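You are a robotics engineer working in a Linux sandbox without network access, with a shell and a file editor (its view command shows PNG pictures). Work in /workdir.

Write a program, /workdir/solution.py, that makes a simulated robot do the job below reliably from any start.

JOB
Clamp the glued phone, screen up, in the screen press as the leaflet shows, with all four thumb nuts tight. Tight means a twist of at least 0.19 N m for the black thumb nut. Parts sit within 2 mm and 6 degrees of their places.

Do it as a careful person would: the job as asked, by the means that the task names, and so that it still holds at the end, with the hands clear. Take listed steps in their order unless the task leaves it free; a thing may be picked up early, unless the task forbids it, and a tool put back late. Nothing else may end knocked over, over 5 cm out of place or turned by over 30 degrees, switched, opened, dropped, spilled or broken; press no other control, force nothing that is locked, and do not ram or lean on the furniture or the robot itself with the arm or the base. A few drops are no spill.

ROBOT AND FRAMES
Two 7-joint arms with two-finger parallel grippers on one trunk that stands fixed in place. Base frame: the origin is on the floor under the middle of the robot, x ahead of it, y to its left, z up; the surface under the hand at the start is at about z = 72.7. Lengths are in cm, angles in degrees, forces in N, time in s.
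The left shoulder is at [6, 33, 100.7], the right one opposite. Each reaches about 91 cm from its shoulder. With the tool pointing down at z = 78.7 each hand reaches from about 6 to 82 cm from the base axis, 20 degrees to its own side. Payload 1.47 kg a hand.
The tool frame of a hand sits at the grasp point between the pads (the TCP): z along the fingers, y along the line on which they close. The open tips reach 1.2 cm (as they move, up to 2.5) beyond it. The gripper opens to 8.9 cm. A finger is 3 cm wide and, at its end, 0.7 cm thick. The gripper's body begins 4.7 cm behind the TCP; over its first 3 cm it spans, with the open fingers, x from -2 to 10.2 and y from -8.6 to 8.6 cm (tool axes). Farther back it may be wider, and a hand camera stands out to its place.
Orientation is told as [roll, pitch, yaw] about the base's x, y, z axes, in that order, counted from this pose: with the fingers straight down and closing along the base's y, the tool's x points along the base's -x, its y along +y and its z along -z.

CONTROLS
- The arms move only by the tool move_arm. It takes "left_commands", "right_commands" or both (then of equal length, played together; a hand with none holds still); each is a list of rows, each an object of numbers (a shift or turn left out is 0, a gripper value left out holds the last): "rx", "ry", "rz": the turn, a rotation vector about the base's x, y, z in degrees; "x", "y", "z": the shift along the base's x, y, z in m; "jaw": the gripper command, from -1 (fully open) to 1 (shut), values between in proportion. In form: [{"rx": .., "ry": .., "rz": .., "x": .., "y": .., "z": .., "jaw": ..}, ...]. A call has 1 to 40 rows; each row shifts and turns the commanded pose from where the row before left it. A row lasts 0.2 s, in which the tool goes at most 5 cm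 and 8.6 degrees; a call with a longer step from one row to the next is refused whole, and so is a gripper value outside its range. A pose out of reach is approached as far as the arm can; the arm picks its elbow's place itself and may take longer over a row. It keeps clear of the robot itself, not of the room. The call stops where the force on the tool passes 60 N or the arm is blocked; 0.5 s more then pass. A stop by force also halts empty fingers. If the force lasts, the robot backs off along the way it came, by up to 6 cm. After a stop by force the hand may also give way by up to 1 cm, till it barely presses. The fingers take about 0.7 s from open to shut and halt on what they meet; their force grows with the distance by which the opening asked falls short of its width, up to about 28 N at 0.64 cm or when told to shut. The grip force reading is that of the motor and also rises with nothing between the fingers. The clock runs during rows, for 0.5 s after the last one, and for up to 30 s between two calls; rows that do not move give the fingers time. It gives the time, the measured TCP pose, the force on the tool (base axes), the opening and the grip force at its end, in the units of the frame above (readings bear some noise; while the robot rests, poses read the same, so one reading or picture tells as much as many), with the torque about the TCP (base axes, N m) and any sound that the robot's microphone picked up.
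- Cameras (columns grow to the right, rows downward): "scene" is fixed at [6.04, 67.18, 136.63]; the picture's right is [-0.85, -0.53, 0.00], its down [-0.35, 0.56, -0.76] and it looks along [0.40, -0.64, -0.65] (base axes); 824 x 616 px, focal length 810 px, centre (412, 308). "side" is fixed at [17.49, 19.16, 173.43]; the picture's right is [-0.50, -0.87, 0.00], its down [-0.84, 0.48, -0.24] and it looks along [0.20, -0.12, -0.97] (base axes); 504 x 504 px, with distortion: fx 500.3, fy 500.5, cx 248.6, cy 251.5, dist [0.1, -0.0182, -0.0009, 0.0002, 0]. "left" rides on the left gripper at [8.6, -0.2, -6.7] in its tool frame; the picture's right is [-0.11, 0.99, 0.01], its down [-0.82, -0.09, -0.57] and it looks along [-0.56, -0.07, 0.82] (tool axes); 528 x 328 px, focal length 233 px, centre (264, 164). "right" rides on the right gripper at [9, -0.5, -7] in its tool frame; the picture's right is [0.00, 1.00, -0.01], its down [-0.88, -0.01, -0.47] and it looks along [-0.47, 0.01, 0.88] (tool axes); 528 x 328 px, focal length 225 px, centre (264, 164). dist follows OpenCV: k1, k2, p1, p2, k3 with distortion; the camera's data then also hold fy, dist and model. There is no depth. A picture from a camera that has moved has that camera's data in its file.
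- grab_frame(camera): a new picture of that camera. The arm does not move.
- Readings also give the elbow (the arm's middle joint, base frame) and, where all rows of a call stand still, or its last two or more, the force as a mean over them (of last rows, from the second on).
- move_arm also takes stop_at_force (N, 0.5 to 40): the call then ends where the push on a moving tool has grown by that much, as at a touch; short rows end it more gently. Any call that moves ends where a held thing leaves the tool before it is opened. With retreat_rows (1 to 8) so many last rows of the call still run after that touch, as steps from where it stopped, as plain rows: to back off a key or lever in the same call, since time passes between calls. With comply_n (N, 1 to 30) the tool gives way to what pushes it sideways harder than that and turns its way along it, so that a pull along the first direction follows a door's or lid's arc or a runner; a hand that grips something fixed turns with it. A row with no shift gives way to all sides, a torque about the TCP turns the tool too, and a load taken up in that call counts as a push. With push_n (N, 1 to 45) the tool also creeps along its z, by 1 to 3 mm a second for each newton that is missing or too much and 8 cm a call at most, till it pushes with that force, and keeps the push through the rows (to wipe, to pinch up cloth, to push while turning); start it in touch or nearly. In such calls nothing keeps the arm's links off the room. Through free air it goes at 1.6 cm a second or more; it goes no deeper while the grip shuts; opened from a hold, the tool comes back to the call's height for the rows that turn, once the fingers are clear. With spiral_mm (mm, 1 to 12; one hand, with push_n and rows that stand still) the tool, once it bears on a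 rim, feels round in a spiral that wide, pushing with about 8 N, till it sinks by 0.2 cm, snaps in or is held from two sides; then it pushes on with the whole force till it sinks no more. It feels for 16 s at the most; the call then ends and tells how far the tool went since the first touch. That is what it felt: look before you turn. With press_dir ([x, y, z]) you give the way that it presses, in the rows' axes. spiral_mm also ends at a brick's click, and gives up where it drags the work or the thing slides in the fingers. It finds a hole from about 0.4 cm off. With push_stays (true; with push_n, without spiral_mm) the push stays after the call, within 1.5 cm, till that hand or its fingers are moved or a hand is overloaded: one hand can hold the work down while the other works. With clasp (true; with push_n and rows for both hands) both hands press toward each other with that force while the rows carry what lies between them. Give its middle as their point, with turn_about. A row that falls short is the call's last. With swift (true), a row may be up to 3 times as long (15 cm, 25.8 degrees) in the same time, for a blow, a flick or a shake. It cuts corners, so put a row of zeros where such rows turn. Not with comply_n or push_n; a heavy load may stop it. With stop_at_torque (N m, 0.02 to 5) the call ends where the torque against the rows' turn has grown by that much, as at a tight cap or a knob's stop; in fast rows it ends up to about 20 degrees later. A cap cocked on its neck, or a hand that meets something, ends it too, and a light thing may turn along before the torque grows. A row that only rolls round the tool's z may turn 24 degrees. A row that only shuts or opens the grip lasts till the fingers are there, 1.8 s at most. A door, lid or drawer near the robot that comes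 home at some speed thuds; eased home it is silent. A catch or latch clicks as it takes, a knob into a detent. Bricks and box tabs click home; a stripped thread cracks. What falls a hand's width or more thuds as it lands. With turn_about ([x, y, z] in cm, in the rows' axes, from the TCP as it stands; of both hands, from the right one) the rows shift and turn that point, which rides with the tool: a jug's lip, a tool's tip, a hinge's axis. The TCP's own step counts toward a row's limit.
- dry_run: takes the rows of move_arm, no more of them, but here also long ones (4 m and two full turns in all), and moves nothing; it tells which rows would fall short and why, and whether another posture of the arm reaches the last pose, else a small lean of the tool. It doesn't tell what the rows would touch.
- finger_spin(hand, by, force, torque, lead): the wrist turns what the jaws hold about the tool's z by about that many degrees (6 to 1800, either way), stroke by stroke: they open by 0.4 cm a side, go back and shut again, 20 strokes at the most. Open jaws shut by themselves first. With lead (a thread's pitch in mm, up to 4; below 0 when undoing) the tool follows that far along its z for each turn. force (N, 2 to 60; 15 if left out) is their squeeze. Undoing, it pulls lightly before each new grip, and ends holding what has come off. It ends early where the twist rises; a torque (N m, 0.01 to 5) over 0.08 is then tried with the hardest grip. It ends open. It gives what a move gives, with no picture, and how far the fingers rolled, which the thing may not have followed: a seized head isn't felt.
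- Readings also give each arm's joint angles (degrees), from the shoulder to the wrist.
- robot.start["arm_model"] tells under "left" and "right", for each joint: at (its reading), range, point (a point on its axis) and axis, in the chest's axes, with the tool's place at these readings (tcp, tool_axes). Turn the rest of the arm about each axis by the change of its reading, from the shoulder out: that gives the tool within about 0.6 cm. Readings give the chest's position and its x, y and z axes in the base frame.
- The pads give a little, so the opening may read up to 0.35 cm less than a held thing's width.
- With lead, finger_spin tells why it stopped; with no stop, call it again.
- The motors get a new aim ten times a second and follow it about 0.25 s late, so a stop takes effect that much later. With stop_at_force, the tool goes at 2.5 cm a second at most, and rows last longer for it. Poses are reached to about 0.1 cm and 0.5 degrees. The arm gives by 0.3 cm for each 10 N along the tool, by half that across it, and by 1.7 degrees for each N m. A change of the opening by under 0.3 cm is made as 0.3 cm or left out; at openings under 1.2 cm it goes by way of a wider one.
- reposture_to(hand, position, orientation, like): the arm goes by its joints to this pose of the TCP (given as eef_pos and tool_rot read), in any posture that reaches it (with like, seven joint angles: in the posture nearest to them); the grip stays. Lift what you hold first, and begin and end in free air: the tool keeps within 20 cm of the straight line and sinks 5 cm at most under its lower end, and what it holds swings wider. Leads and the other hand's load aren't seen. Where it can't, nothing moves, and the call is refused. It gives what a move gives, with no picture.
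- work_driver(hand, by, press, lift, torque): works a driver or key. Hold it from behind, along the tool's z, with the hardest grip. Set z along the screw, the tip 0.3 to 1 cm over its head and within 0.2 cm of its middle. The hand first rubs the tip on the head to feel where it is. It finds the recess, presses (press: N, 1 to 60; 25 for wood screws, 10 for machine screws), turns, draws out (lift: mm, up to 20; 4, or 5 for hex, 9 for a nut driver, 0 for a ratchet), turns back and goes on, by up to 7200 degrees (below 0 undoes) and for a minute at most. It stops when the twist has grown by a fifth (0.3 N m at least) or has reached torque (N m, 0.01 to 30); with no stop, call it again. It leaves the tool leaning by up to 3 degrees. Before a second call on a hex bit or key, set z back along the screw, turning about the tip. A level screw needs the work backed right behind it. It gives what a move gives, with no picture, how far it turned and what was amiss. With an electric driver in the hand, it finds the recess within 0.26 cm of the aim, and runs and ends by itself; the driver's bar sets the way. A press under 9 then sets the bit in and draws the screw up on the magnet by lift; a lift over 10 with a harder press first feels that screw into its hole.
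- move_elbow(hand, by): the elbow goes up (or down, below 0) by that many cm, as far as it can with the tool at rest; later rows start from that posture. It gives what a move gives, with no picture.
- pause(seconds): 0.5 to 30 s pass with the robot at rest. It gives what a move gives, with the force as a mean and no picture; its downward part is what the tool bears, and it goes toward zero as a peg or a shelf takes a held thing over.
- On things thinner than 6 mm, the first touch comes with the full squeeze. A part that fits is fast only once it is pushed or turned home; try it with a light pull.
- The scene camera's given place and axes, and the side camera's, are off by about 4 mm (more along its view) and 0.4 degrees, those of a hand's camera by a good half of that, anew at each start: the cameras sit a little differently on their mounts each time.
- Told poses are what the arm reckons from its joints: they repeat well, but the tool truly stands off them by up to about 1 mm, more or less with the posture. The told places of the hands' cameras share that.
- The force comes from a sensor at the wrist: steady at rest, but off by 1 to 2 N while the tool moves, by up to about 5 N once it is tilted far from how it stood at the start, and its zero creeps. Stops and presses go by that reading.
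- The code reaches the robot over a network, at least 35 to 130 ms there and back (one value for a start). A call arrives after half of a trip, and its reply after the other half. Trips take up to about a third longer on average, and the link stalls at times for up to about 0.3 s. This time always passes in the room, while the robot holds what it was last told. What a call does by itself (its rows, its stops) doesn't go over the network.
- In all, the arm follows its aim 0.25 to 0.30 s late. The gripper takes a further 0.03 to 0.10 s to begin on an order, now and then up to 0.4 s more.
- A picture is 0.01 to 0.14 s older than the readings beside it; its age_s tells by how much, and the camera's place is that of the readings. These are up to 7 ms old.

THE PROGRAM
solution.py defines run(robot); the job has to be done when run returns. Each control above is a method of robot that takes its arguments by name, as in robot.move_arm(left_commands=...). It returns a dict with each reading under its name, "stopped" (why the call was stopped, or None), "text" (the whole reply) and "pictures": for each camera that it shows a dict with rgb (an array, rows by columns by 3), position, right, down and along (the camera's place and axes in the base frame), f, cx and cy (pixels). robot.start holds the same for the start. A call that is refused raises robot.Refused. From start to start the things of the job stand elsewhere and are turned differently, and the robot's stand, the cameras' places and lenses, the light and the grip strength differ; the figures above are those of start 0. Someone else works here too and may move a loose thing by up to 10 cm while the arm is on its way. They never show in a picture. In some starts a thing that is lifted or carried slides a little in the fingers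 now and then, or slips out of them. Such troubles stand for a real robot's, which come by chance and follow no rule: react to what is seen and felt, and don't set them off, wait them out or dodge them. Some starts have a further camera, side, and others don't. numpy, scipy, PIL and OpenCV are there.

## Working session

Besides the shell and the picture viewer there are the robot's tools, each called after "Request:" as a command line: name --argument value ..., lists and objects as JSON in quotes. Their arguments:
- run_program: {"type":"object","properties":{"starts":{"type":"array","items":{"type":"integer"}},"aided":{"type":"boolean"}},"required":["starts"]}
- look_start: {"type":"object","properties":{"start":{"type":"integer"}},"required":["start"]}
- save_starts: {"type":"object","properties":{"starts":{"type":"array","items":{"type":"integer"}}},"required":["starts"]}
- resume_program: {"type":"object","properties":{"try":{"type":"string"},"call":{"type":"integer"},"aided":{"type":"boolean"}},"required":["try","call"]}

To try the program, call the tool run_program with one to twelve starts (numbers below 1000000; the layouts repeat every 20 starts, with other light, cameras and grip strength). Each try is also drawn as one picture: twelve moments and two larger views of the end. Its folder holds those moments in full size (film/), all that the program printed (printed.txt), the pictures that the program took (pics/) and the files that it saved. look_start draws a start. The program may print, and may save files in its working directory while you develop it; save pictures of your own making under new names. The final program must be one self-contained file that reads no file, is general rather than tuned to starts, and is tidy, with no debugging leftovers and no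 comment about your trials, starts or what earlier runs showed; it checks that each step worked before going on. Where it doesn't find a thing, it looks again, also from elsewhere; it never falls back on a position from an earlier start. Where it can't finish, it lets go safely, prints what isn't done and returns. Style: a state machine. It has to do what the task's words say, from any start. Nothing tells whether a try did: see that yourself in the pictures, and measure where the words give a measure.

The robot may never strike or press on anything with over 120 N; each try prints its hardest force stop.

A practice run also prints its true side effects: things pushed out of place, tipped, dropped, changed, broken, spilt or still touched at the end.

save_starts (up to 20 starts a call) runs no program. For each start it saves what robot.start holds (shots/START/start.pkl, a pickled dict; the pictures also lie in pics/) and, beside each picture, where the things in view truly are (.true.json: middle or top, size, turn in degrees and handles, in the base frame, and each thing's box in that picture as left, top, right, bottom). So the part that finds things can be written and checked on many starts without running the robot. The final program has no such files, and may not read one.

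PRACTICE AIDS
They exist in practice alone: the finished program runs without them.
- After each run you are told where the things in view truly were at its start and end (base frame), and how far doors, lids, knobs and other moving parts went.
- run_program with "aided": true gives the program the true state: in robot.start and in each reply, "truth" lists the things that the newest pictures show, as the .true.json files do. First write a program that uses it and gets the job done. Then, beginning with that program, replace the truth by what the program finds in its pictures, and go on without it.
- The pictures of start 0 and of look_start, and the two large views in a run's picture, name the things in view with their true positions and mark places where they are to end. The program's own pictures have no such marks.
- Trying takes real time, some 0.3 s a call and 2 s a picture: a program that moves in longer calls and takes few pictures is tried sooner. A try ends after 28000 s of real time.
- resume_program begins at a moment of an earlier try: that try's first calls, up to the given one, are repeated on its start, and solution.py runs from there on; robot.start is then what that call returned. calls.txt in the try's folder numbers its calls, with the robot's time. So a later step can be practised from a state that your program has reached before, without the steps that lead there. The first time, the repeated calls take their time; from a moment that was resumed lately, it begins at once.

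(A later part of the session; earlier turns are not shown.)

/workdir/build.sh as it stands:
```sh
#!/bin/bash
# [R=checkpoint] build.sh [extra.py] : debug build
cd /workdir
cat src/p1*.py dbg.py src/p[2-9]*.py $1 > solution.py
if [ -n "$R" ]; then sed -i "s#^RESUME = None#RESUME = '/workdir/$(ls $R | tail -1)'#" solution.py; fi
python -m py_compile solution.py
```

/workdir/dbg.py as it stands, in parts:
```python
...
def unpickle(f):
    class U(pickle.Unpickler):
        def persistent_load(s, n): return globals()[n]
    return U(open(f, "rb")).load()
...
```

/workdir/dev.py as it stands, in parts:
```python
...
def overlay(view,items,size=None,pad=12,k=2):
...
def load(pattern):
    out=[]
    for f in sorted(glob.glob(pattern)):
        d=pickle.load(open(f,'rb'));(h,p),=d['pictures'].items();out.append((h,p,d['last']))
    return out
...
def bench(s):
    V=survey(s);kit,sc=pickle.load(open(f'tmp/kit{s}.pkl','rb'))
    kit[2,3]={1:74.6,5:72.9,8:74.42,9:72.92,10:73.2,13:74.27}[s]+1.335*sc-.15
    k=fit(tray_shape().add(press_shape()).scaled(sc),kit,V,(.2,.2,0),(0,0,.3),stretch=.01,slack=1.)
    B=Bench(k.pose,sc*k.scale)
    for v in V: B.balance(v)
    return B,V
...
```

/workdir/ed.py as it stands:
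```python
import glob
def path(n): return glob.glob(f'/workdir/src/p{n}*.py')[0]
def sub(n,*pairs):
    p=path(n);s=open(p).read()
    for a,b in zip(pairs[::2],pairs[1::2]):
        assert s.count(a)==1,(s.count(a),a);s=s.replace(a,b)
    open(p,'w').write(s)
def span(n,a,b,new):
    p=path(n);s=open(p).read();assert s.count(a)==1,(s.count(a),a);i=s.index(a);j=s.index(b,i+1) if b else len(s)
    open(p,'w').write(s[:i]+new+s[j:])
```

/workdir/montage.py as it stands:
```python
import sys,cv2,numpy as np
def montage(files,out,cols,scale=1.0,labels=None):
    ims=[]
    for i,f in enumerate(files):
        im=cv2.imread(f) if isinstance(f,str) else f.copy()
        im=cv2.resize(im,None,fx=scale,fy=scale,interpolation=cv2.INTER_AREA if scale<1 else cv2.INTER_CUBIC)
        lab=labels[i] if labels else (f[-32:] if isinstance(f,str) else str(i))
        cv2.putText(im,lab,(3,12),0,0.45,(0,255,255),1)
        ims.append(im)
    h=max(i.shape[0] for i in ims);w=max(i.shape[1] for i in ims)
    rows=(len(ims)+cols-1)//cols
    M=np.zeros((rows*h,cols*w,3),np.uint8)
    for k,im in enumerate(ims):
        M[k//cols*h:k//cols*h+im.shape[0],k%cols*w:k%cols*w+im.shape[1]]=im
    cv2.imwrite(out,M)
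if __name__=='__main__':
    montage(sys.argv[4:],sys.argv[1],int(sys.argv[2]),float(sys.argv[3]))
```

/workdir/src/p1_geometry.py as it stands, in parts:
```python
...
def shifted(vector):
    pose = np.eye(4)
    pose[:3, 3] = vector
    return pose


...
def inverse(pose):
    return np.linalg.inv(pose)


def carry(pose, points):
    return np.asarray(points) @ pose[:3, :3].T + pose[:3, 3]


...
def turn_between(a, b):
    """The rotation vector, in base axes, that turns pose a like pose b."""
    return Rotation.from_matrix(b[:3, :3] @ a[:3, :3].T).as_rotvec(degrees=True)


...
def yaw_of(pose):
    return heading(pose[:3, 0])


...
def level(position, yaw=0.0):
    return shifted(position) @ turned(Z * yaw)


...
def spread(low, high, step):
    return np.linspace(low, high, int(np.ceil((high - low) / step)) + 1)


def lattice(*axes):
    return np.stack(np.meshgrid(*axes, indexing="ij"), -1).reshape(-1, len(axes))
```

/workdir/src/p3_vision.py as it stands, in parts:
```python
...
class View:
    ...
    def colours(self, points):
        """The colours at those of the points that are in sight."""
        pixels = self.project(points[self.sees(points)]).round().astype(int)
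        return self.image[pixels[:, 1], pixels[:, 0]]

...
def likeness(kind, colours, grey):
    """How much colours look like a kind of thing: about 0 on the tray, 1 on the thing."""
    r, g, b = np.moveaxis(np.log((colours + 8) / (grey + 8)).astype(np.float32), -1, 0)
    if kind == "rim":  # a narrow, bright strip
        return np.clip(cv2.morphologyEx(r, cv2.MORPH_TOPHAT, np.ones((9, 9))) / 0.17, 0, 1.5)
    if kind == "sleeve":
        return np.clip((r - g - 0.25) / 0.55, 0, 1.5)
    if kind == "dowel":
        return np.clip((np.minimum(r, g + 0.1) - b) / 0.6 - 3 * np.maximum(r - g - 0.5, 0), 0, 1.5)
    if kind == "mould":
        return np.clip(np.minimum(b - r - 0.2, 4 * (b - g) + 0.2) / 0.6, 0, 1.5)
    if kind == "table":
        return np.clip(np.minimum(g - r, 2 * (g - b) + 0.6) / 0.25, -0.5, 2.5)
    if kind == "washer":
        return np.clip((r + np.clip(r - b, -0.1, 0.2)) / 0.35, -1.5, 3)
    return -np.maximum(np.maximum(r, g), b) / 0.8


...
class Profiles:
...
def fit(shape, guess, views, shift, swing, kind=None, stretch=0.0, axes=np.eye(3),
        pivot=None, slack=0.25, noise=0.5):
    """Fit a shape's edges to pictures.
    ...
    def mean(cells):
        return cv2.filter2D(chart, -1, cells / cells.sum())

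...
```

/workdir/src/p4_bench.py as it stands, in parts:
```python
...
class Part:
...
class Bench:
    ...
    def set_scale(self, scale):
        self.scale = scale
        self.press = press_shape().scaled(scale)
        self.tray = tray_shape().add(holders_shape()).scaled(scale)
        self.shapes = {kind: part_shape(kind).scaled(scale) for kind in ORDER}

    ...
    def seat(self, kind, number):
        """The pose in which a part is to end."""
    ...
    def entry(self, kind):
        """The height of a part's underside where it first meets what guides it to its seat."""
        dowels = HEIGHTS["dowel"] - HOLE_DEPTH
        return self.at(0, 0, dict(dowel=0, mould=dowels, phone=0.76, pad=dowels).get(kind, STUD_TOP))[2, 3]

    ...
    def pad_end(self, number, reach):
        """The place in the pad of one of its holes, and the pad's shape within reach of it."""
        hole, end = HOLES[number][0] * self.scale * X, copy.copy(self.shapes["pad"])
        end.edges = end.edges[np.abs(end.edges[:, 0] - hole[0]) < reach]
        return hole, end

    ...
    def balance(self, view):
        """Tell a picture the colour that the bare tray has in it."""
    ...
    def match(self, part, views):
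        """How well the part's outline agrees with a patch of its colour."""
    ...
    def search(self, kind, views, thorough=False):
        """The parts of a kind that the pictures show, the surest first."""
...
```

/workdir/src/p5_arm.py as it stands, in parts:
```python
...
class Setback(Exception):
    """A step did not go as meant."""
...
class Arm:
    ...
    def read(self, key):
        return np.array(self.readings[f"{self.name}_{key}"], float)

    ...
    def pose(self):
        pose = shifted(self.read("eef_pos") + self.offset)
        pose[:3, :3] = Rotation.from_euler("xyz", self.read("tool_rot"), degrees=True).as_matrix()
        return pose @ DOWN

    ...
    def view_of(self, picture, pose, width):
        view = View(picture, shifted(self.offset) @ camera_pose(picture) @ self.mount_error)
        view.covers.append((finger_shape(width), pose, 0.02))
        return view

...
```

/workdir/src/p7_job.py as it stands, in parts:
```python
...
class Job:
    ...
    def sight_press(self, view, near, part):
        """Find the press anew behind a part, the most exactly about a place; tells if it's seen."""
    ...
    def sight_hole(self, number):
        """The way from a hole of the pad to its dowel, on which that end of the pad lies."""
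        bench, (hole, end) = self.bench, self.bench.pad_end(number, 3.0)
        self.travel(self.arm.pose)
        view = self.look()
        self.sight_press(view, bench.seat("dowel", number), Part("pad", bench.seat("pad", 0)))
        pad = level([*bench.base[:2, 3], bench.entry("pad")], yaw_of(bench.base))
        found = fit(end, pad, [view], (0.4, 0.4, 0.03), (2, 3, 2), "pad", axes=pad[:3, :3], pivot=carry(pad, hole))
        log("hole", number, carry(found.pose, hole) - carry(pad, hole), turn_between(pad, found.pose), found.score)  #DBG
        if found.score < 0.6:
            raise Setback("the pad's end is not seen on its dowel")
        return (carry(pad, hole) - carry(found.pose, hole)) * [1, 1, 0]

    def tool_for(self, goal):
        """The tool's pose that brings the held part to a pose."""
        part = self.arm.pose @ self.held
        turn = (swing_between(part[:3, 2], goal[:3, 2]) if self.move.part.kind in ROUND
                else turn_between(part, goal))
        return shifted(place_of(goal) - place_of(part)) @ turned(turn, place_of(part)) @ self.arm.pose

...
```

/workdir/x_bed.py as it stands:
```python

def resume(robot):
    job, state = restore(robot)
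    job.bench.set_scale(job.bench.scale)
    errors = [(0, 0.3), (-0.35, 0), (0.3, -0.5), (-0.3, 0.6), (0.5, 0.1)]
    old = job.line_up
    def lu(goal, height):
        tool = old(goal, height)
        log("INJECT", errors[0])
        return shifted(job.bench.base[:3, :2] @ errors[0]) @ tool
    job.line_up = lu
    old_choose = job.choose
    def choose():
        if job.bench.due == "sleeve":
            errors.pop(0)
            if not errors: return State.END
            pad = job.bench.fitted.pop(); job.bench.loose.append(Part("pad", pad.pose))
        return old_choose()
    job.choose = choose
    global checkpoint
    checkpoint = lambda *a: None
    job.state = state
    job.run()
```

```bash
cd /workdir && cat > t86.py <<'EOF'
exec(open('dev.py').read())
log=lambda *a:None
job,_,_=unpickle(glob.glob('runs/051_start225/c0234*')[0]); b=job.bench; b.set_scale(b.scale)
ims=[];labs=[]
for n in (346,356,413,427,500,524):
    (h,p,rd),=load(f'runs/059_start225/v{n:04d}.pkl'); ims.append(p['rgb'][20:300,110:420,::-1].copy()); labs.append(str(n))
montage(ims,'tmp/m.png',3,1.6,labs)
EOF
python t86.py
```

```text
(no output)
```

View /workdir/tmp/m.png

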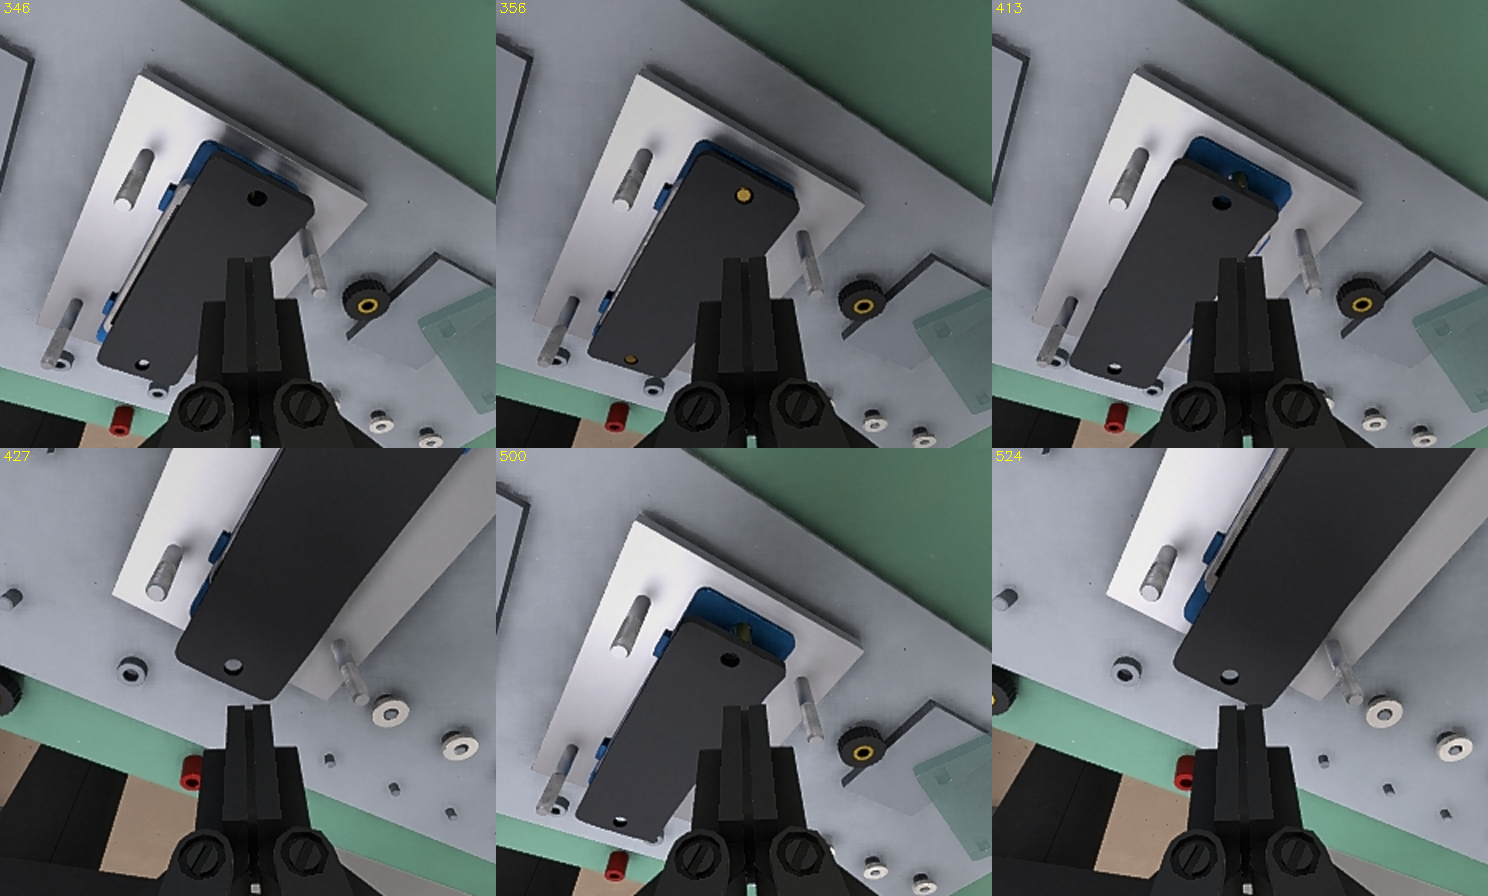

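```bash
cd /workdir && cat > t87.py <<'EOF'
exec(open('dev.py').read())
log=lambda *a:None
job,_,_=unpickle(glob.glob('runs/051_start225/c0234*')[0]); b=job.bench; b.set_scale(b.scale)
import re
old=likeness
def new(kind,colours,grey):
    v=old(kind,colours,grey)
    return v*np.clip(1-1.5*old('mould',colours,grey),0,1) if kind=='pad' else v
calls=[(int(m.group(1)),int(m.group(2))) for m in re.finditer(r'\[(\d+)\] hole (\d)',open('runs/059_start225/log.txt').read())]
ims=[];labs=[]
for n,number in calls:
    (h,p,rd),=load(f'runs/059_start225/v{n:04d}.pkl')
    arm=[a for a in job.arms if a.name==h][0]; arm.readings=rd; job.arm=arm
    out=[]
    for likeness in (new,):
        view=b.balance(arm.view_of(p,arm.pose,arm.width))
        job.sight_press(view,b.seat('dowel',number),Part('pad',b.seat('pad',0)))
        pad=level([*b.base[:2,3],b.entry('pad')],yaw_of(b.base))
        for reach in (3,):
            hole,end=b.pad_end(number,reach)
            F=[fit(end,pad@shifted(X*x),[view],(0.3,0.4,0.03),(2,3,2),'pad',axes=pad[:3,:3],pivot=carry(pad,hole+X*x)) for x in (-1.4,-0.7,0,0.7,1.4)]
            out.append(' '.join(f'{(carry(inverse(pad)@f.pose,hole)-hole)[0]:5.2f}/{f.score:.2f}' for f in F))
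            f=max(F,key=lambda f:f.score); out.append(str((carry(inverse(pad)@f.pose,hole)-hole)[:2]))
    print(n,number,*out)
    if len(ims)<12: ims.append(overlay(view,[(end,f.pose)],260,25)); labs.append(str(n))
montage(ims,'tmp/m.png',6,1,labs)
EOF
python t87.py
```

```text
346 0 -1.17/0.44  0.47/0.85  0.43/0.85  0.47/0.84  1.83/0.78 [ 0.47 -0.35]
356 0 -1.12/0.49  0.24/0.92  0.25/0.93  0.27/0.93  1.82/0.81 [0.25 0.07]
413 0 -0.90/0.83 -0.52/0.93  0.68/0.86  0.69/0.86  2.18/0.78 [-0.52  0.64]
427 1 -1.31/0.97 -1.31/0.97 -0.45/0.56  0.06/0.52  1.24/0.47 [-1.31  0.1 ]
490 0 -0.65/0.79 -0.27/0.88 -0.26/0.88  0.62/0.82  1.81/0.85 [-0.26  0.67]
500 0 -0.74/0.90 -0.75/0.92  0.60/0.81  0.60/0.82  1.52/0.74 [-0.75  0.2 ]
510 0 -1.07/0.81 -1.05/0.81  0.57/0.78  0.58/0.79  1.51/0.75 [-1.07  0.02]
524 1 -1.70/0.98 -1.69/0.98 -0.84/0.60  0.56/0.42  1.78/0.43 [-1.7  -0.29]
534 1 -1.29/0.99 -1.28/0.99 -0.45/0.58  0.10/0.53  1.24/0.46 [-1.28 -0.07]
595 0 -0.76/0.78 -0.39/0.89 -0.36/0.97  0.78/0.88  1.54/0.82 [-0.36  0.65]
605 0 -1.03/0.92 -1.01/0.96  0.61/0.79  0.61/0.78  1.53/0.76 [-1.01  0.3 ]
619 1 -1.43/0.99 -1.42/0.98 -0.08/0.53  0.61/0.46  1.53/0.41 [-1.43  0.36]
629 1 -1.22/0.98 -1.21/0.98 -0.34/0.55  0.17/0.50  1.34/0.49 [-1.21  0.12]
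639 1 -1.33/0.96 -1.33/0.96 -0.49/0.57  0.07/0.53  1.39/0.47 [-1.33  0.09]
716 0 -1.46/0.35 -0.21/0.96 -0.20/0.97  0.80/0.83  1.56/0.81 [-0.2   0.69]
726 0 -0.72/0.91 -0.71/0.91  0.60/0.79  0.60/0.80  1.52/0.77 [-0.72  0.24]
736 0 -1.04/0.93 -1.04/0.94  0.57/0.77  0.58/0.78  1.53/0.74 [-1.04  0.23]
750 1 -1.79/0.99 -1.79/0.99 -0.45/0.53  0.61/0.48  1.44/0.49 [-1.79 -0.01]
818 0 -0.71/0.76 -0.31/0.97 -0.29/0.98  0.68/0.86  1.54/0.81 [-0.29  0.68]
828 0 -0.91/0.95 -0.91/0.95  0.60/0.84  0.60/0.81  1.53/0.73 [-0.91  0.22]
842 1 -1.42/0.98 -1.41/0.98 -0.57/0.59  0.50/0.50  1.47/0.48 [-1.41  0.01]
852 1 -1.23/0.98 -1.22/0.99 -0.35/0.60  0.16/0.53  1.55/0.49 [-1.22 -0.09]
```

View /workdir/tmp/m.png

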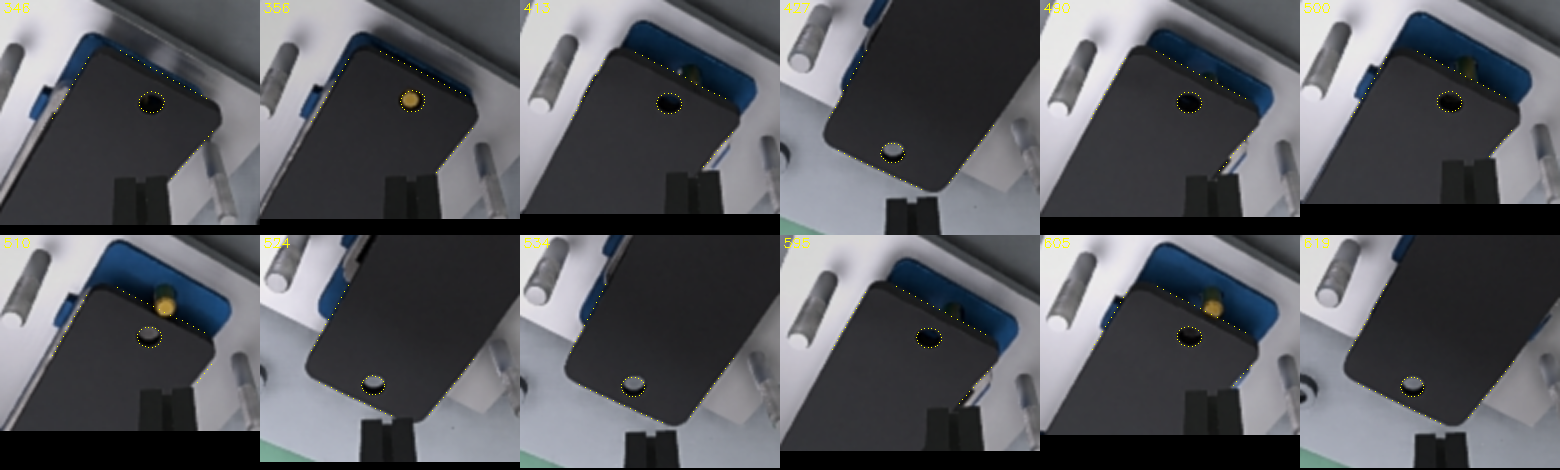

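```bash
cd /workdir && python - <<'EOF'
s=open('t87.py').read()
s=s.replace("for reach in (3,):","for reach in (3,20):").replace("(-1.4,-0.7,0,0.7,1.4)","(-1.0,0,1.0)").replace("/{f.score:.2f}","/{f.score:.2f}/{b.match(Part(\"pad\",f.pose),[view]):.2f}").replace("f=max(F,key=lambda f:f.score)","f=max(F,key=lambda f:f.score+b.match(Part('pad',f.pose),[view]))")
open('t87.py','w').write(s)
EOF
python t87.py
```

```text
346 0 -0.45/0.53/0.86  0.43/0.85/0.89  0.49/0.85/0.90 [ 0.49 -0.35] -0.43/0.58/0.89  0.41/0.77/0.92  0.65/0.75/0.90 [ 0.41 -0.34]
356 0 -1.11/0.49/0.89  0.25/0.93/0.91  0.64/0.82/0.87 [0.25 0.07] -0.54/0.69/0.90  0.25/0.93/0.93  0.64/0.84/0.88 [0.25 0.07]
413 0 -0.52/0.93/0.92  0.68/0.86/0.83  1.53/0.70/0.72 [-0.52  0.65] -0.55/0.87/0.95  0.65/0.88/0.84  1.51/0.77/0.72 [-0.55  0.66]
427 1 -1.31/0.97/0.97 -0.45/0.56/0.93  0.93/0.46/0.93 [-1.31  0.1 ] -1.31/0.91/0.97  0.04/0.69/0.94  0.96/0.66/0.94 [-1.31  0.11]
490 0 -0.29/0.88/0.96 -0.26/0.88/0.93  0.62/0.82/0.83 [-0.29  0.67] -0.63/0.85/0.93 -0.29/0.88/0.96  0.89/0.81/0.86 [-0.29  0.69]
500 0 -0.75/0.93/0.93  0.60/0.81/0.82  0.61/0.82/0.82 [-0.75  0.2 ] -0.77/0.87/0.94  0.58/0.79/0.82  0.61/0.77/0.82 [-0.77  0.23]
510 0 -1.06/0.82/0.95  0.57/0.78/0.77  1.51/0.75/0.65 [-1.06  0.02] -1.08/0.91/0.95  0.54/0.80/0.78  0.59/0.68/0.77 [-1.08  0.04]
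524 1 -1.69/0.98/0.95 -0.84/0.60/0.95  0.97/0.42/0.90 [-1.69 -0.28] -1.70/0.84/0.97 -0.36/0.64/0.94  1.23/0.66/0.93 [-1.7 -0.3]
534 1 -1.29/0.99/0.97 -0.45/0.58/0.94  1.00/0.48/0.92 [-1.29 -0.07] -1.29/0.90/0.97 -0.44/0.71/0.94  0.75/0.64/0.94 [-1.29 -0.05]
595 0 -0.40/0.89/0.94 -0.36/0.97/0.89  0.78/0.86/0.81 [-0.36  0.65] -0.75/0.84/0.93 -0.41/0.87/0.95  0.75/0.78/0.84 [-0.41  0.68]
605 0 -1.02/0.93/0.92  0.61/0.79/0.76  0.62/0.78/0.76 [-1.02  0.3 ] -1.06/0.90/0.95  0.57/0.77/0.80  0.59/0.71/0.79 [-1.06  0.34]
619 1 -1.43/0.99/0.96 -0.08/0.53/0.93  0.84/0.43/0.93 [-1.43  0.36] -1.42/0.90/0.97 -0.09/0.66/0.94  1.05/0.62/0.94 [-1.42  0.37]
629 1 -1.22/0.98/0.97 -0.34/0.55/0.94  1.13/0.47/0.91 [-1.22  0.12] -1.23/0.87/0.97 -0.37/0.67/0.94  0.99/0.65/0.94 [-1.23  0.11]
639 1 -1.33/0.96/0.97 -0.49/0.57/0.94  0.98/0.48/0.91 [-1.33  0.09] -1.34/0.87/0.97 -0.50/0.70/0.94  0.89/0.65/0.94 [-1.34  0.09]
716 0 -0.22/0.96/0.91 -0.20/0.97/0.90  0.80/0.84/0.79 [-0.22  0.69] -0.60/0.80/0.93 -0.24/0.84/0.95  0.75/0.82/0.85 [-0.24  0.72]
726 0 -0.71/0.91/0.93  0.60/0.79/0.83  0.60/0.79/0.83 [-0.71  0.24] -0.74/0.86/0.95  0.58/0.83/0.83  0.60/0.74/0.83 [-0.74  0.24]
736 0 -1.04/0.93/0.92  0.57/0.77/0.79  0.59/0.79/0.78 [-1.04  0.23] -1.07/0.83/0.95  0.55/0.78/0.80  0.59/0.67/0.79 [-1.07  0.24]
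750 1 -1.79/0.99/0.96 -0.45/0.53/0.94  0.97/0.49/0.91 [-1.79 -0.01] -0.97/0.75/0.95 -0.47/0.71/0.95  0.98/0.68/0.94 [-0.97  0.02]
818 0 -0.33/0.89/0.93 -0.29/0.98/0.89  0.68/0.87/0.79 [-0.29  0.68] -0.70/0.80/0.93  0.63/0.82/0.85  0.63/0.82/0.85 [-0.7   0.71]
828 0 -0.91/0.95/0.93  0.60/0.84/0.81  0.60/0.82/0.80 [-0.91  0.23] -0.94/0.88/0.94  0.57/0.76/0.81  0.57/0.76/0.81 [-0.94  0.25]
842 1 -1.42/0.98/0.96 -0.57/0.59/0.94  0.95/0.48/0.92 [-1.42  0.01] -1.42/0.90/0.97 -0.23/0.67/0.94  0.98/0.62/0.94 [-1.42  0.02]
852 1 -1.22/0.99/0.97 -0.35/0.60/0.94  0.87/0.49/0.92 [-1.22 -0.09] -1.22/0.91/0.97  0.13/0.70/0.94  0.83/0.67/0.94 [-1.22 -0.07]
```

```bash
cd /workdir && cat > t88.py <<'EOF'
exec(open('dev.py').read())
log=lambda *a:None
import re
out=[]
for d in sorted(glob.glob('runs/04[67]_*')+glob.glob('runs/051_*')+glob.glob('runs/03[0-9]_*')+glob.glob('runs/04[0-3]_*')):
    if not os.path.exists(d+'/log.txt'): continue
    t=open(d+'/log.txt').read()
    m=re.search(r'\[(\d+)\] pad end',t)
    if not m: continue
    n=int(m.group(1))
    try:
        c=[c for c in sorted(glob.glob(d+'/c*.pkl')) if int(os.path.basename(c)[1:5])<=n][-1]
        job,_,_=unpickle(c); b=job.bench; b.set_scale(b.scale)
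        (h,p,rd),=load(f'{d}/v{n:04d}.pkl')
        arm=[a for a in job.arms if a.name==h][0]; arm.readings=rd
        view=b.balance(arm.view_of(p,arm.pose,arm.width))
    except Exception as e: continue
    pts=carry(arm.pose@job.held,lattice(spread(-3,3,.2),spread(-1.5,1.5,.2),[0.5]))
    col=view.colours(pts); L=np.log((col+8)/(view.grey+8))
    out.append(f"{d[-7:]}:{likeness('mould',col,view.grey).mean():.2f}/{np.median(L[:,2]-L[:,0]):.2f}")
print(' '.join(out))
EOF
python t88.py
```

```text
start13:0.00/-0.02 start17:0.00/-0.05 _start2:0.00/-0.02 _start3:0.00/-0.02 _start6:0.00/-0.04 _start9:0.00/-0.05 _start1:0.00/-0.07 start10:0.00/-0.01 start12:0.00/-0.03 start13:0.00/-0.01 start14:0.00/-0.03 start16:0.00/-0.03 start19:0.00/-0.04 _start4:0.00/-0.05 _start5:0.00/-0.03 _start8:0.00/-0.04 _start9:0.00/-0.04 tart100:0.00/-0.03 tart101:0.00/-0.03 tart103:0.00/-0.06 tart107:0.00/-0.17 tart109:0.00/-0.03 tart111:0.00/-0.06 tart115:0.00/-0.02 tart118:0.00/-0.04 tart100:0.00/-0.04 tart101:0.00/-0.03 tart102:0.00/-0.04 tart103:0.00/-0.07 tart104:0.00/-0.04 tart105:0.00/-0.03 tart106:0.00/-0.03 tart108:0.00/0.01 tart109:0.00/-0.03 tart114:0.00/-0.05 tart117:0.00/-0.03 tart120:0.00/-0.02 tart121:0.00/-0.02 tart124:0.00/-0.03 tart128:0.00/-0.05 tart130:0.00/-0.03 tart132:0.00/-0.03 tart133:0.00/-0.01 tart134:0.00/-0.10 tart136:0.00/-0.03 tart138:0.00/-0.03 tart139:0.05/-0.06 tart141:0.00/-0.08 tart144:0.00/-0.14 tart145:0.00/-0.04 tart147:0.00/-0.02 tart148:0.00/-0.04 tart149:0.00/-0.04 tart150:0.00/-0.07 tart152:0.00/0.01 tart154:0.00/-0.11 tart158:0.00/-0.04 tart161:0.00/-0.10 tart163:0.00/-0.05 tart164:0.00/-0.07 tart165:0.00/-0.03 tart167:0.00/-0.05 tart168:0.00/-0.03 tart169:0.00/-0.01 tart170:0.00/0.01 tart173:0.00/-0.01 tart174:0.00/-0.04 tart176:0.00/-0.02 tart179:0.00/-0.04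 tart163:0.00/-0.05 tart167:0.00/-0.05 tart200:0.00/-0.05 tart202:0.00/-0.04 tart206:0.00/-0.05 tart211:0.00/-0.07 tart212:0.00/-0.06 tart214:0.00/-0.04 tart215:0.00/-0.00 tart217:0.00/-0.04 tart218:0.00/-0.07 tart219:0.00/-0.06 tart221:0.00/-0.03 tart223:0.00/-0.02 tart224:0.00/-0.03 tart225:0.00/-0.04 tart227:0.00/-0.02 tart228:0.00/-0.05 tart229:0.00/-0.06 tart230:0.00/-0.05 tart233:0.00/-0.02 tart234:0.00/-0.05 tart236:0.00/0.02 tart239:0.00/-0.06
```

```bash
cd /workdir && cat > e62.py <<'EOF'
from ed import *
sub(3,'''    return -np.maximum(np.maximum(r, g), b) / 0.8
''','''    dark = -np.maximum(np.maximum(r, g), b) / 0.8
    if kind == "pad":  # the mould is as dark in its shade
        return dark * np.clip(1 - 1.5 * likeness("mould", colours, grey), 0, 1)
    return dark
''')
span(7,'''        found = fit(end, pad, [view], (0.4, 0.4, 0.03)''','''    def tool_for''','''        found = max((fit(end, pad @ shifted(X * along), [view], (0.3, 0.4, 0.03), (2, 3, 2), "pad",
                         axes=pad[:3, :3], pivot=carry(pad, hole + X * along)) for along in spread(-1.5, 1.5, 0.5)),
                    key=lambda found: found.score + bench.match(Part("pad", found.pose), [view]))
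        way = (carry(pad, hole) - carry(found.pose, hole)) * [1, 1, 0]
        log("hole", number, -way @ pad[:3, :3], turn_between(pad, found.pose), found.score)  #DBG
        if found.score < 0.6 or np.linalg.norm(way) > 1.5:
            raise Setback("the pad's hole is not seen near its dowel")
        return way

''')
EOF
python e62.py && sed -i 's/errors = .*/errors = [(-0.3, 0.6), (0.6, 0.1), (-0.6, -0.2), (0, -0.45), (0.2, 0.9)]/' x_bed.py && R='runs/051_start225/c0234*' ./build.sh x_bed.py
```

```text
(no output)
```

Request:
resume_program --try "051_start225" --call 234

```text
start 225: the program ran to its end; ended at 961 s after 267 calls; force stops 0; side effects: none; picture: runs/060_start225/film.png
truly, at the start (base frame, cm): brass dowel middle [73.6, -16.8, 72.5], turned 77.0 degrees; brass dowel middle [49.9, -7.8, 74.2], turned 165.0 degrees; blue mould middle [65.2, -4.9, 74.1], turned 73.0 degrees; glued phone middle [65.5, 4.0, 74.1], turned 88.0 degrees; foam pad middle [67.8, 12.1, 74.0], turned -103.0 degrees; clear pressure plate middle [60.5, -41.0, 74.8], turned 143.0 degrees; red stop sleeve middle [54.6, 4.0, 73.8], turned 102.0 degrees; white washer middle [50.5, -24.5, 73.9], turned -106.0 degrees; red stop sleeve middle [47.5, 12.3, 73.1], turned -72.0 degrees; white washer middle [49.2, -30.2, 73.9], turned 74.0 degrees; red stop sleeve middle [41.2, -14.8, 73.1], turned -43.0 degrees; white washer middle [47.8, -35.9, 73.9], turned -83.0 degrees; red stop sleeve middle [50.2, 20.8, 73.1], turned 96.0 degrees; white washer middle [46.5, -41.6, 73.9], turned 69.0 degrees; black thumb nut middle [60.7, -27.7, 73.6], turned 8.0 degrees; black thumb nut middle [37.2, -47.9, 72.9], turned 73.0 degrees
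truly, at the end (base frame, cm): brass dowel middle [66.9, -17.8, 74.7], turned -148.0 degrees; brass dowel middle [53.6, -14.7, 74.7], turned 122.0 degrees; blue mould middle [60.2, -16.3, 74.6], turned 77.0 degrees; glued phone middle [60.3, -16.3, 75.1], turned -103.0 degrees; foam pad middle [60.2, -16.2, 75.8], turned -103.0 degrees; clear pressure plate middle [60.5, -41.0, 74.8], turned 143.0 degrees; red stop sleeve middle [54.6, 4.0, 73.8], turned 102.0 degrees; white washer middle [50.5, -24.5, 73.9], turned -106.0 degrees; red stop sleeve middle [47.5, 12.3, 73.1], turned -72.0 degrees; white washer middle [49.2, -30.2, 73.9], turned 74.0 degrees; red stop sleeve middle [41.2, -14.8, 73.1], turned -43.0 degrees; white washer middle [47.8, -35.9, 73.9], turned -83.0 degrees; red stop sleeve middle [50.2, 20.8, 73.1], turned 96.0 degrees; white washer middle [46.5, -41.6, 73.9], turned 69.0 degrees; black thumb nut middle [60.7, -27.7, 73.6], turned 8.0 degrees; black thumb nut middle [37.2, -47.9, 72.9], turned 73.0 degrees
```

```bash
cd /workdir && cat > bedlog.sh <<'EOF'
#!/bin/bash
grep "INJECT\|touch\|hole\|check\|SETBACK\|MOVE" $1/log.txt | sed -e 's/\[\([0-9]*\)\] touch \(.\)[a-z]* \[[^]]* \([-0-9.]*\) *\].*/t\2\3/' -e 's/\(MOVE [a-z]* [a-z]*\).*/\1/' | awk '/^t[lr]/{printf "%s ", $0; next}{print}' | cut -c1-150
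EOF
chmod +x bedlog.sh; ./bedlog.sh runs/060_start225
```

```text
[240] INJECT (-0.3, 0.6)
tr0.59 [261] hole 0 [-0.24  0.59  0.  ] [ 1.22 -1.56 -0.85] 0.871
tr0.57 tr0.56 [271] hole 0 [-0.16  0.29  0.  ] [ 0.96 -4.86 -0.  ] 0.969
tr0.58 tr0.08 tr0.11 [286] check pad [ 0.01 -0.03  0.  ] [-1.39  1.16 -0.07] 0.955 563.1
[287] MOVE pad right
[306] INJECT (0.6, 0.1)
tr0.57 [325] hole 0 [0.58 0.19 0.  ] [-0.39 -1.16 -0.53] 0.791
tr0.56 tr tr [340] check pad [ 0.11 -0.01  0.  ] [-1.81  1.12 -0.27] 0.913 664.4
[341] MOVE pad right
[360] INJECT (-0.6, -0.2)
tr0.09 tr [387] check pad [-0.01 -0.03  0.  ] [-1.46  1.07 -0.09] 0.968 749.1
[388] MOVE pad right
[407] INJECT (0, -0.45)
tr0.55 [422] hole 0 [ 0.05 -0.42  0.  ] [ 0.31 -5.48 -1.21] 0.894
tr0.56 tr tr [437] check pad [ 0.06 -0.07  0.  ] [-2.04  1.21 -0.06] 0.923 842.5
[438] MOVE pad right
[457] INJECT (0.2, 0.9)
tr0.58 [476] hole 0 [0.21 0.81 0.  ] [ 0.29 -4.68 -0.74] 0.91
tr0.58 tr0.55 [486] hole 0 [0.03 0.21 0.  ] [ 0.79 -4.93 -1.35] 0.942
tr0.55 tr tr0.08 [501] check pad [-0.02  0.02  0.  ] [-1.81  1.27 -0.42] 0.928 960.5
```

```bash
cd /workdir && ./build.sh && cp -r src src_bak11 && cat sm.sh && df -h /workdir | tail -1
```

```text
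#!/bin/bash
# summary of the last (or given) batch
n=${1:-$(ls /workdir/runs | tail -1 | cut -c1-3)}
for d in /workdir/runs/${n}_*; do echo "== $(basename $d) $(grep STATE $d/log.txt | sed -n '1p;$p' | tr '\n' ' ')"; grep "SETBACK\|SLID\|dry" $d/log.txt | cut -c1-150; done
/dev/vda        252G   19G   63G  23% /
```

Request:
run_program --starts '[246,258,240]'

```text
start 246: the program ran to its end; ended at 2014 s after 1026 calls; force stops 0; side effects: none; picture: runs/061_start246/film.png
truly, at the start (base frame, cm): brass dowel middle [42.3, 10.3, 75.2], turned 64.0 degrees; brass dowel middle [56.9, -35.7, 75.2], turned -67.0 degrees; blue mould middle [60.1, 3.3, 75.1], turned 89.0 degrees; glued phone middle [60.1, 12.5, 75.1], turned 88.0 degrees; foam pad middle [59.7, 20.3, 75.0], turned -92.0 degrees; clear pressure plate middle [60.5, -25.6, 76.2], turned 89.0 degrees; red stop sleeve middle [40.4, 20.2, 74.1], turned 15.0 degrees; white washer middle [49.4, -21.0, 74.9], turned 96.0 degrees; red stop sleeve middle [69.1, -13.3, 74.8], turned 52.0 degrees; white washer middle [49.2, -27.1, 74.9], turned -92.0 degrees; red stop sleeve middle [44.3, 0.7, 74.8], turned 166.0 degrees; white washer middle [49.1, -33.2, 74.9], turned -108.0 degrees; red stop sleeve middle [49.4, 24.3, 74.8], turned -115.0 degrees; white washer middle [48.9, -39.4, 74.9], turned 77.0 degrees; black thumb nut middle [40.8, -15.9, 74.6], turned 147.0 degrees; black thumb nut middle [41.3, -24.1, 74.6], turned 60.0 degrees
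truly, at the end (base frame, cm): brass dowel middle [65.0, -10.6, 75.7], turned 44.0 degrees; blue mould middle [57.9, -10.5, 75.7], turned 89.0 degrees; glued phone middle [57.9, -10.4, 76.2], turned -92.0 degrees; foam pad middle [57.8, -10.4, 76.9], turned -92.0 degrees; clear pressure plate middle [57.9, -10.5, 78.7], turned 88.0 degrees; red stop sleeve middle [63.8, -5.9, 76.2], turned -64.0 degrees; white washer middle [51.9, -15.0, 78.2], turned 67.0 degrees; red stop sleeve middle [63.5, -15.3, 76.2], turned 143.0 degrees; white washer middle [52.3, -5.5, 78.2], turned -80.0 degrees; red stop sleeve middle [52.0, -15.1, 76.2], turned -114.0 degrees; white washer middle [63.5, -15.4, 78.2], turned -93.0 degrees; red stop sleeve middle [52.3, -5.5, 76.2], turned 167.0 degrees; white washer middle [63.7, -5.8, 78.2], turned -175.0 degrees; black thumb nut middle [52.3, -5.5, 79.1], turned 174.0 degrees; black thumb nut middle [52.0, -15.0, 79.1], turned 153.0 degrees; black thumb nut middle [63.5, -15.4, 79.1], turned -34.0 degrees
pick: the nut is not where it was seen
inspect: the washer is gone from its place
The phone is clamped.

start 258: the program ran to its end; ended at 2112 s after 1095 calls; force stops 0; side effects: none; picture: runs/061_start258/film.png
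truly, at the start (base frame, cm): brass dowel middle [54.6, -22.8, 75.9], turned -17.0 degrees; brass dowel middle [36.1, 1.1, 75.9], turned -136.0 degrees; blue mould middle [48.9, 5.6, 75.7], turned 66.0 degrees; glued phone middle [51.5, 13.2, 75.7], turned -108.0 degrees; foam pad middle [52.5, 23.2, 75.6], turned -97.0 degrees; clear pressure plate middle [48.7, -37.8, 76.3], turned 148.0 degrees; red stop sleeve middle [55.5, -17.3, 75.5], turned -37.0 degrees; white washer middle [38.4, -17.3, 75.5], turned 96.0 degrees; red stop sleeve middle [30.8, 8.4, 74.7], turned 19.0 degrees; white washer middle [37.7, -23.4, 75.5], turned -113.0 degrees; red stop sleeve middle [59.9, 0.9, 75.5], turned 150.0 degrees; white washer middle [37.0, -29.5, 75.5], turned 106.0 degrees; red stop sleeve middle [41.7, 29.6, 74.7], turned -67.0 degrees; white washer middle [36.3, -35.7, 75.5], turned 78.0 degrees; black thumb nut middle [30.6, -26.7, 75.3], turned -87.0 degrees; black thumb nut middle [36.7, -40.4, 75.3], turned 3.0 degrees
truly, at the end (base frame, cm): brass dowel middle [54.9, -8.5, 76.4], turned -40.0 degrees; brass dowel middle [40.6, -6.7, 76.4], turned -142.0 degrees; blue mould middle [47.7, -7.6, 76.3], turned 83.0 degrees; glued phone middle [47.8, -7.7, 76.8], turned -97.0 degrees; foam pad middle [47.7, -7.6, 77.5], turned -97.0 degrees; clear pressure plate middle [47.7, -7.7, 79.4], turned 83.0 degrees; red stop sleeve middle [41.4, -11.6, 76.9], turned -30.0 degrees; white washer middle [42.7, -2.2, 78.9], turned 113.0 degrees; red stop sleeve middle [54.1, -3.5, 76.9], turned -30.0 degrees; white washer middle [41.3, -11.7, 78.9], turned -121.0 degrees; red stop sleeve middle [42.6, -2.1, 76.9], turned 105.0 degrees; white washer middle [54.1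, -3.6, 78.9], turned -178.0 degrees; red stop sleeve middle [52.9, -13.1, 76.9], turned -165.0 degrees; white washer middle [52.9, -13.2, 78.9], turned 16.0 degrees; black thumb nut middle [54.1, -3.6, 79.8], turned 163.0 degrees; black thumb nut middle [52.9, -13.1, 79.8], turned -165.0 degrees
insert: stopped in row 11 (right hand): the held thing left the tool; the commanded pose is now the measured
pick: the phone did not come up
choose: no sleeve is within reach
choose: no sleeve is within reach
pick: the nut is not where it was seen
The phone is clamped.

start 240: the program ran to its end; ended at 554 s after 259 calls; force stops 0; side effects: none; picture: runs/061_start240/film.png
truly, at the start (base frame, cm): brass dowel middle [40.8, 18.8, 74.8], turned 30.0 degrees; brass dowel middle [33.8, -16.8, 74.8], turned -158.0 degrees; blue mould middle [52.1, 14.2, 74.7], turned -86.0 degrees; glued phone middle [51.9, 22.0, 74.7], turned 90.0 degrees; foam pad middle [51.0, 30.6, 74.6], turned -90.0 degrees; clear pressure plate middle [54.8, -14.7, 75.7], turned 90.0 degrees; red stop sleeve middle [31.2, 4.5, 73.7], turned 5.0 degrees; white washer middle [41.9, -9.9, 74.5], turned 89.0 degrees; red stop sleeve middle [35.5, 20.7, 74.4], turned -158.0 degrees; white washer middle [41.9, -15.8, 74.5], turned 88.0 degrees; red stop sleeve middle [34.5, 37.0, 73.7], turned -9.0 degrees; white washer middle [41.8, -21.9, 74.5], turned -89.0 degrees; red stop sleeve middle [33.8, 28.3, 74.4], turned -11.0 degrees; white washer middle [41.8, -27.9, 74.5], turned -99.0 degrees; black thumb nut middle [33.8, -11.4, 74.2], turned -125.0 degrees; black thumb nut middle [46.8, -27.5, 74.2], turned 166.0 degrees
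truly, at the end (base frame, cm): brass dowel middle [42.9, 0.5, 75.3], turned 29.0 degrees; brass dowel middle [56.8, 0.5, 75.3], turned -135.0 degrees; blue mould middle [49.8, -0.4, 76.6], turned -93.0 degrees; glued phone middle [51.9, 22.0, 74.7], turned 90.0 degrees; foam pad middle [51.0, 30.6, 74.6], turned -90.0 degrees; clear pressure plate middle [54.9, -14.7, 75.7], turned 90.0 degrees; red stop sleeve middle [31.2, 4.5, 73.7], turned 5.0 degrees; white washer middle [42.0, -9.9, 74.5], turned 89.0 degrees; red stop sleeve middle [35.5, 20.7, 74.4], turned -158.0 degrees; white washer middle [41.9, -15.8, 74.5], turned 88.0 degrees; red stop sleeve middle [34.5, 37.0, 73.7], turned -9.0 degrees; white washer middle [41.8, -21.9, 74.5], turned -89.0 degrees; red stop sleeve middle [33.8, 28.3, 74.4], turned -11.0 degrees; white washer middle [41.8, -27.9, 74.5], turned -99.0 degrees; black thumb nut middle [33.8, -11.4, 74.2], turned -125.0 degrees; black thumb nut middle [46.8, -27.5, 74.2], turned 166.0 degrees
insert: stopped in row 4 (left hand): the held thing left the tool; the commanded pose is now the measured o
inspect: stopped in row 4 (right hand): the held thing left the tool; the commanded pose is now the measured 
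choose: no mould is within reach
choose: no mould is within reach
choose: no mould is within reach
Not done: 1 x mould to fit, 1 x phone to fit, 1 x pad to fit, 4 x sleeve to fit, 1 x plate to fit, 4 x washer to fit, 4 x nut to fit.
```

```bash
cd /workdir && awk '/MOVE mould/{f=1} f' runs/061_start240/log.txt | grep -v "stock [^m]\|tuck\|STATE RECOVER\|STATE SEARCH" | cut -c1-170 | head -50; cat > t89.py <<'EOF'
exec(open('dev.py').read())
d=sys.argv[1]; fs=sorted(glob.glob(f'runs/{d}/v*.pkl'))
ims=[];labs=[]
for n in map(int,sys.argv[4:]):
    f=min(fs,key=lambda f:abs(int(f[-8:-4])-n))
    (h,p,rd),=load(f); ims.append(p['rgb'][...,::-1].copy()); labs.append(f[-8:-4]+h)
montage(ims,'tmp/m.png',int(sys.argv[2]),float(sys.argv[3]),labs)
EOF
ls runs/061_start240/v*.pkl | tail -48 | cut -c20-23 | tr '\n' ' '
```

```text
[138] MOVE mould left 0.124 relays 0 [52.23 14.3  74.44] yaw/lean [184.  -0. 179.   0.] seat 0
[138] STATE PICK 219.9 21:15:28
[140] seen [-0.06 -0.01 -0.11] 0.0 [0.93 0.88] [-0. -0.  0.] 0.864
[142] seen [-0.01 -0.01  0.  ] 0.0 [0.91 0.88] [-0.04 -0.    0.  ] 0.798
[144] down [ 0.03 -0.01 -0.04] False
[146] grip -0.335 3.3 [-0.4 -2.   2.7]
[147] STATE INSPECT 295.7 21:15:55
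[150] press [0.05 0.11 0.  ] [-0.12  0.06 -0.09] 0.929 733 
[150] presence dowel 1 0.979 0.024 34 0.0
[150] presence dowel 0 1.0 0.012 44 0.0
[150] STATE INSERT 297.7 21:15:58
[152] held [-0.01  0.02  0.  ] [-0.1  -0.43  0.2 ] 0.845 [-0.02  0.02  0.01] [-0.14 -0.45  0.21] 0.841
[152] press [ 0.04 -0.    0.  ] [ 0.07  0.04 -0.05] 0.964 375 
[153]   stop: stopped in row 4 (left hand): the held thing left the tool; the commanded pose is now the measured one
[153] short [49.79  0.49 84.15] [49.86  0.48 84.13] [-0.   -0.03 -0.09] [  4.7  27.2  35.7 108.6 -20.8  50.2  50.6]
[153] SETBACK stopped in row 4 (left hand): the held thing left the tool; the commanded pose is now the measured one 
[176] again [ 0.1  -0.13  0.  ] 0.143 0.878 0
[176] stock mould [49.94  0.48 75.82] t7 q0.74
[176] STATE CHOOSE 338.6 21:16:54
[177] MOVE mould right 0.148 relays 0 [49.94  0.48 75.82] yaw/lean [180.  -7. 179.   0.] seat 0
[177] STATE PICK 338.6 21:17:05
[180] seen [ 0.05 -0.12  0.05] 7.15 [0.93 0.84] [-0.  0. -0.] 0.867
[182] seen [-0.01  0.03 -0.03] 6.88 [0.9  0.84] [-0.03  0.01 -0.01] 0.794
[184] down [ 0.01  0.01 -0.  ] False
[186] grip 0.015 16.5 [ 0.5 -0.1 -0.4]
[187] STATE INSPECT 371.2 21:17:24
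[188]   stop: stopped in row 4 (right hand): the held thing left the tool; the commanded pose is now the measured one
[188] short [49.84  0.59 85.16] [49.88  0.58 85.16] [ 0.1  -0.1   0.01] [ 14.3  25.5  26.2 105.8 -13.9  52.1  47.6]
[188] SETBACK stopped in row 4 (right hand): the held thing left the tool; the commanded pose is now the measured one 
[210] again [ 0.05 -0.06  0.  ] 0.096 0.795 0
[210] stock mould
[210] stock mould [49.9  -0.39 76.31] t26 q0.77
[210] STATE CHOOSE 407.0 21:18:18
[210] SETBACK no mould is within reach 
[232] again [ 0.09 -0.11  0.  ] 0.156 0.83 0
[232] stock mould [49.88 -0.15 75.17] t5 q0.56
[232] STATE CHOOSE 467.3 21:19:15
[232] SETBACK no mould is within reach 
[255] again [ 0.07 -0.11  0.  ] 0.138 0.846 0
[255] stock mould
[255] stock mould [50.05 -0.35 75.54] t22 q0.77
[255] STATE CHOOSE 519.0 21:20:17
[255] SETBACK no mould is within reach 
[255] STATE FINISH 519.0 21:20:17
0071 0073 0079 0082 0101 0110 0112 0119 0122 0131 0140 0142 0150 0152 0159 0161 0163 0165 0170 0172 0174 0176 0180 0182 0194 0196 0198 0200 0204 0206 0208 0210 0216 0218 0220 0222 0226 0228 0230 0232 0238 0240 0242 0244 0249 0251 0253 0255 
```

```bash
cd /workdir && python t89.py 061_start240 3 1.0 152 182 194 200 210 232
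```

```text
(no output)
```

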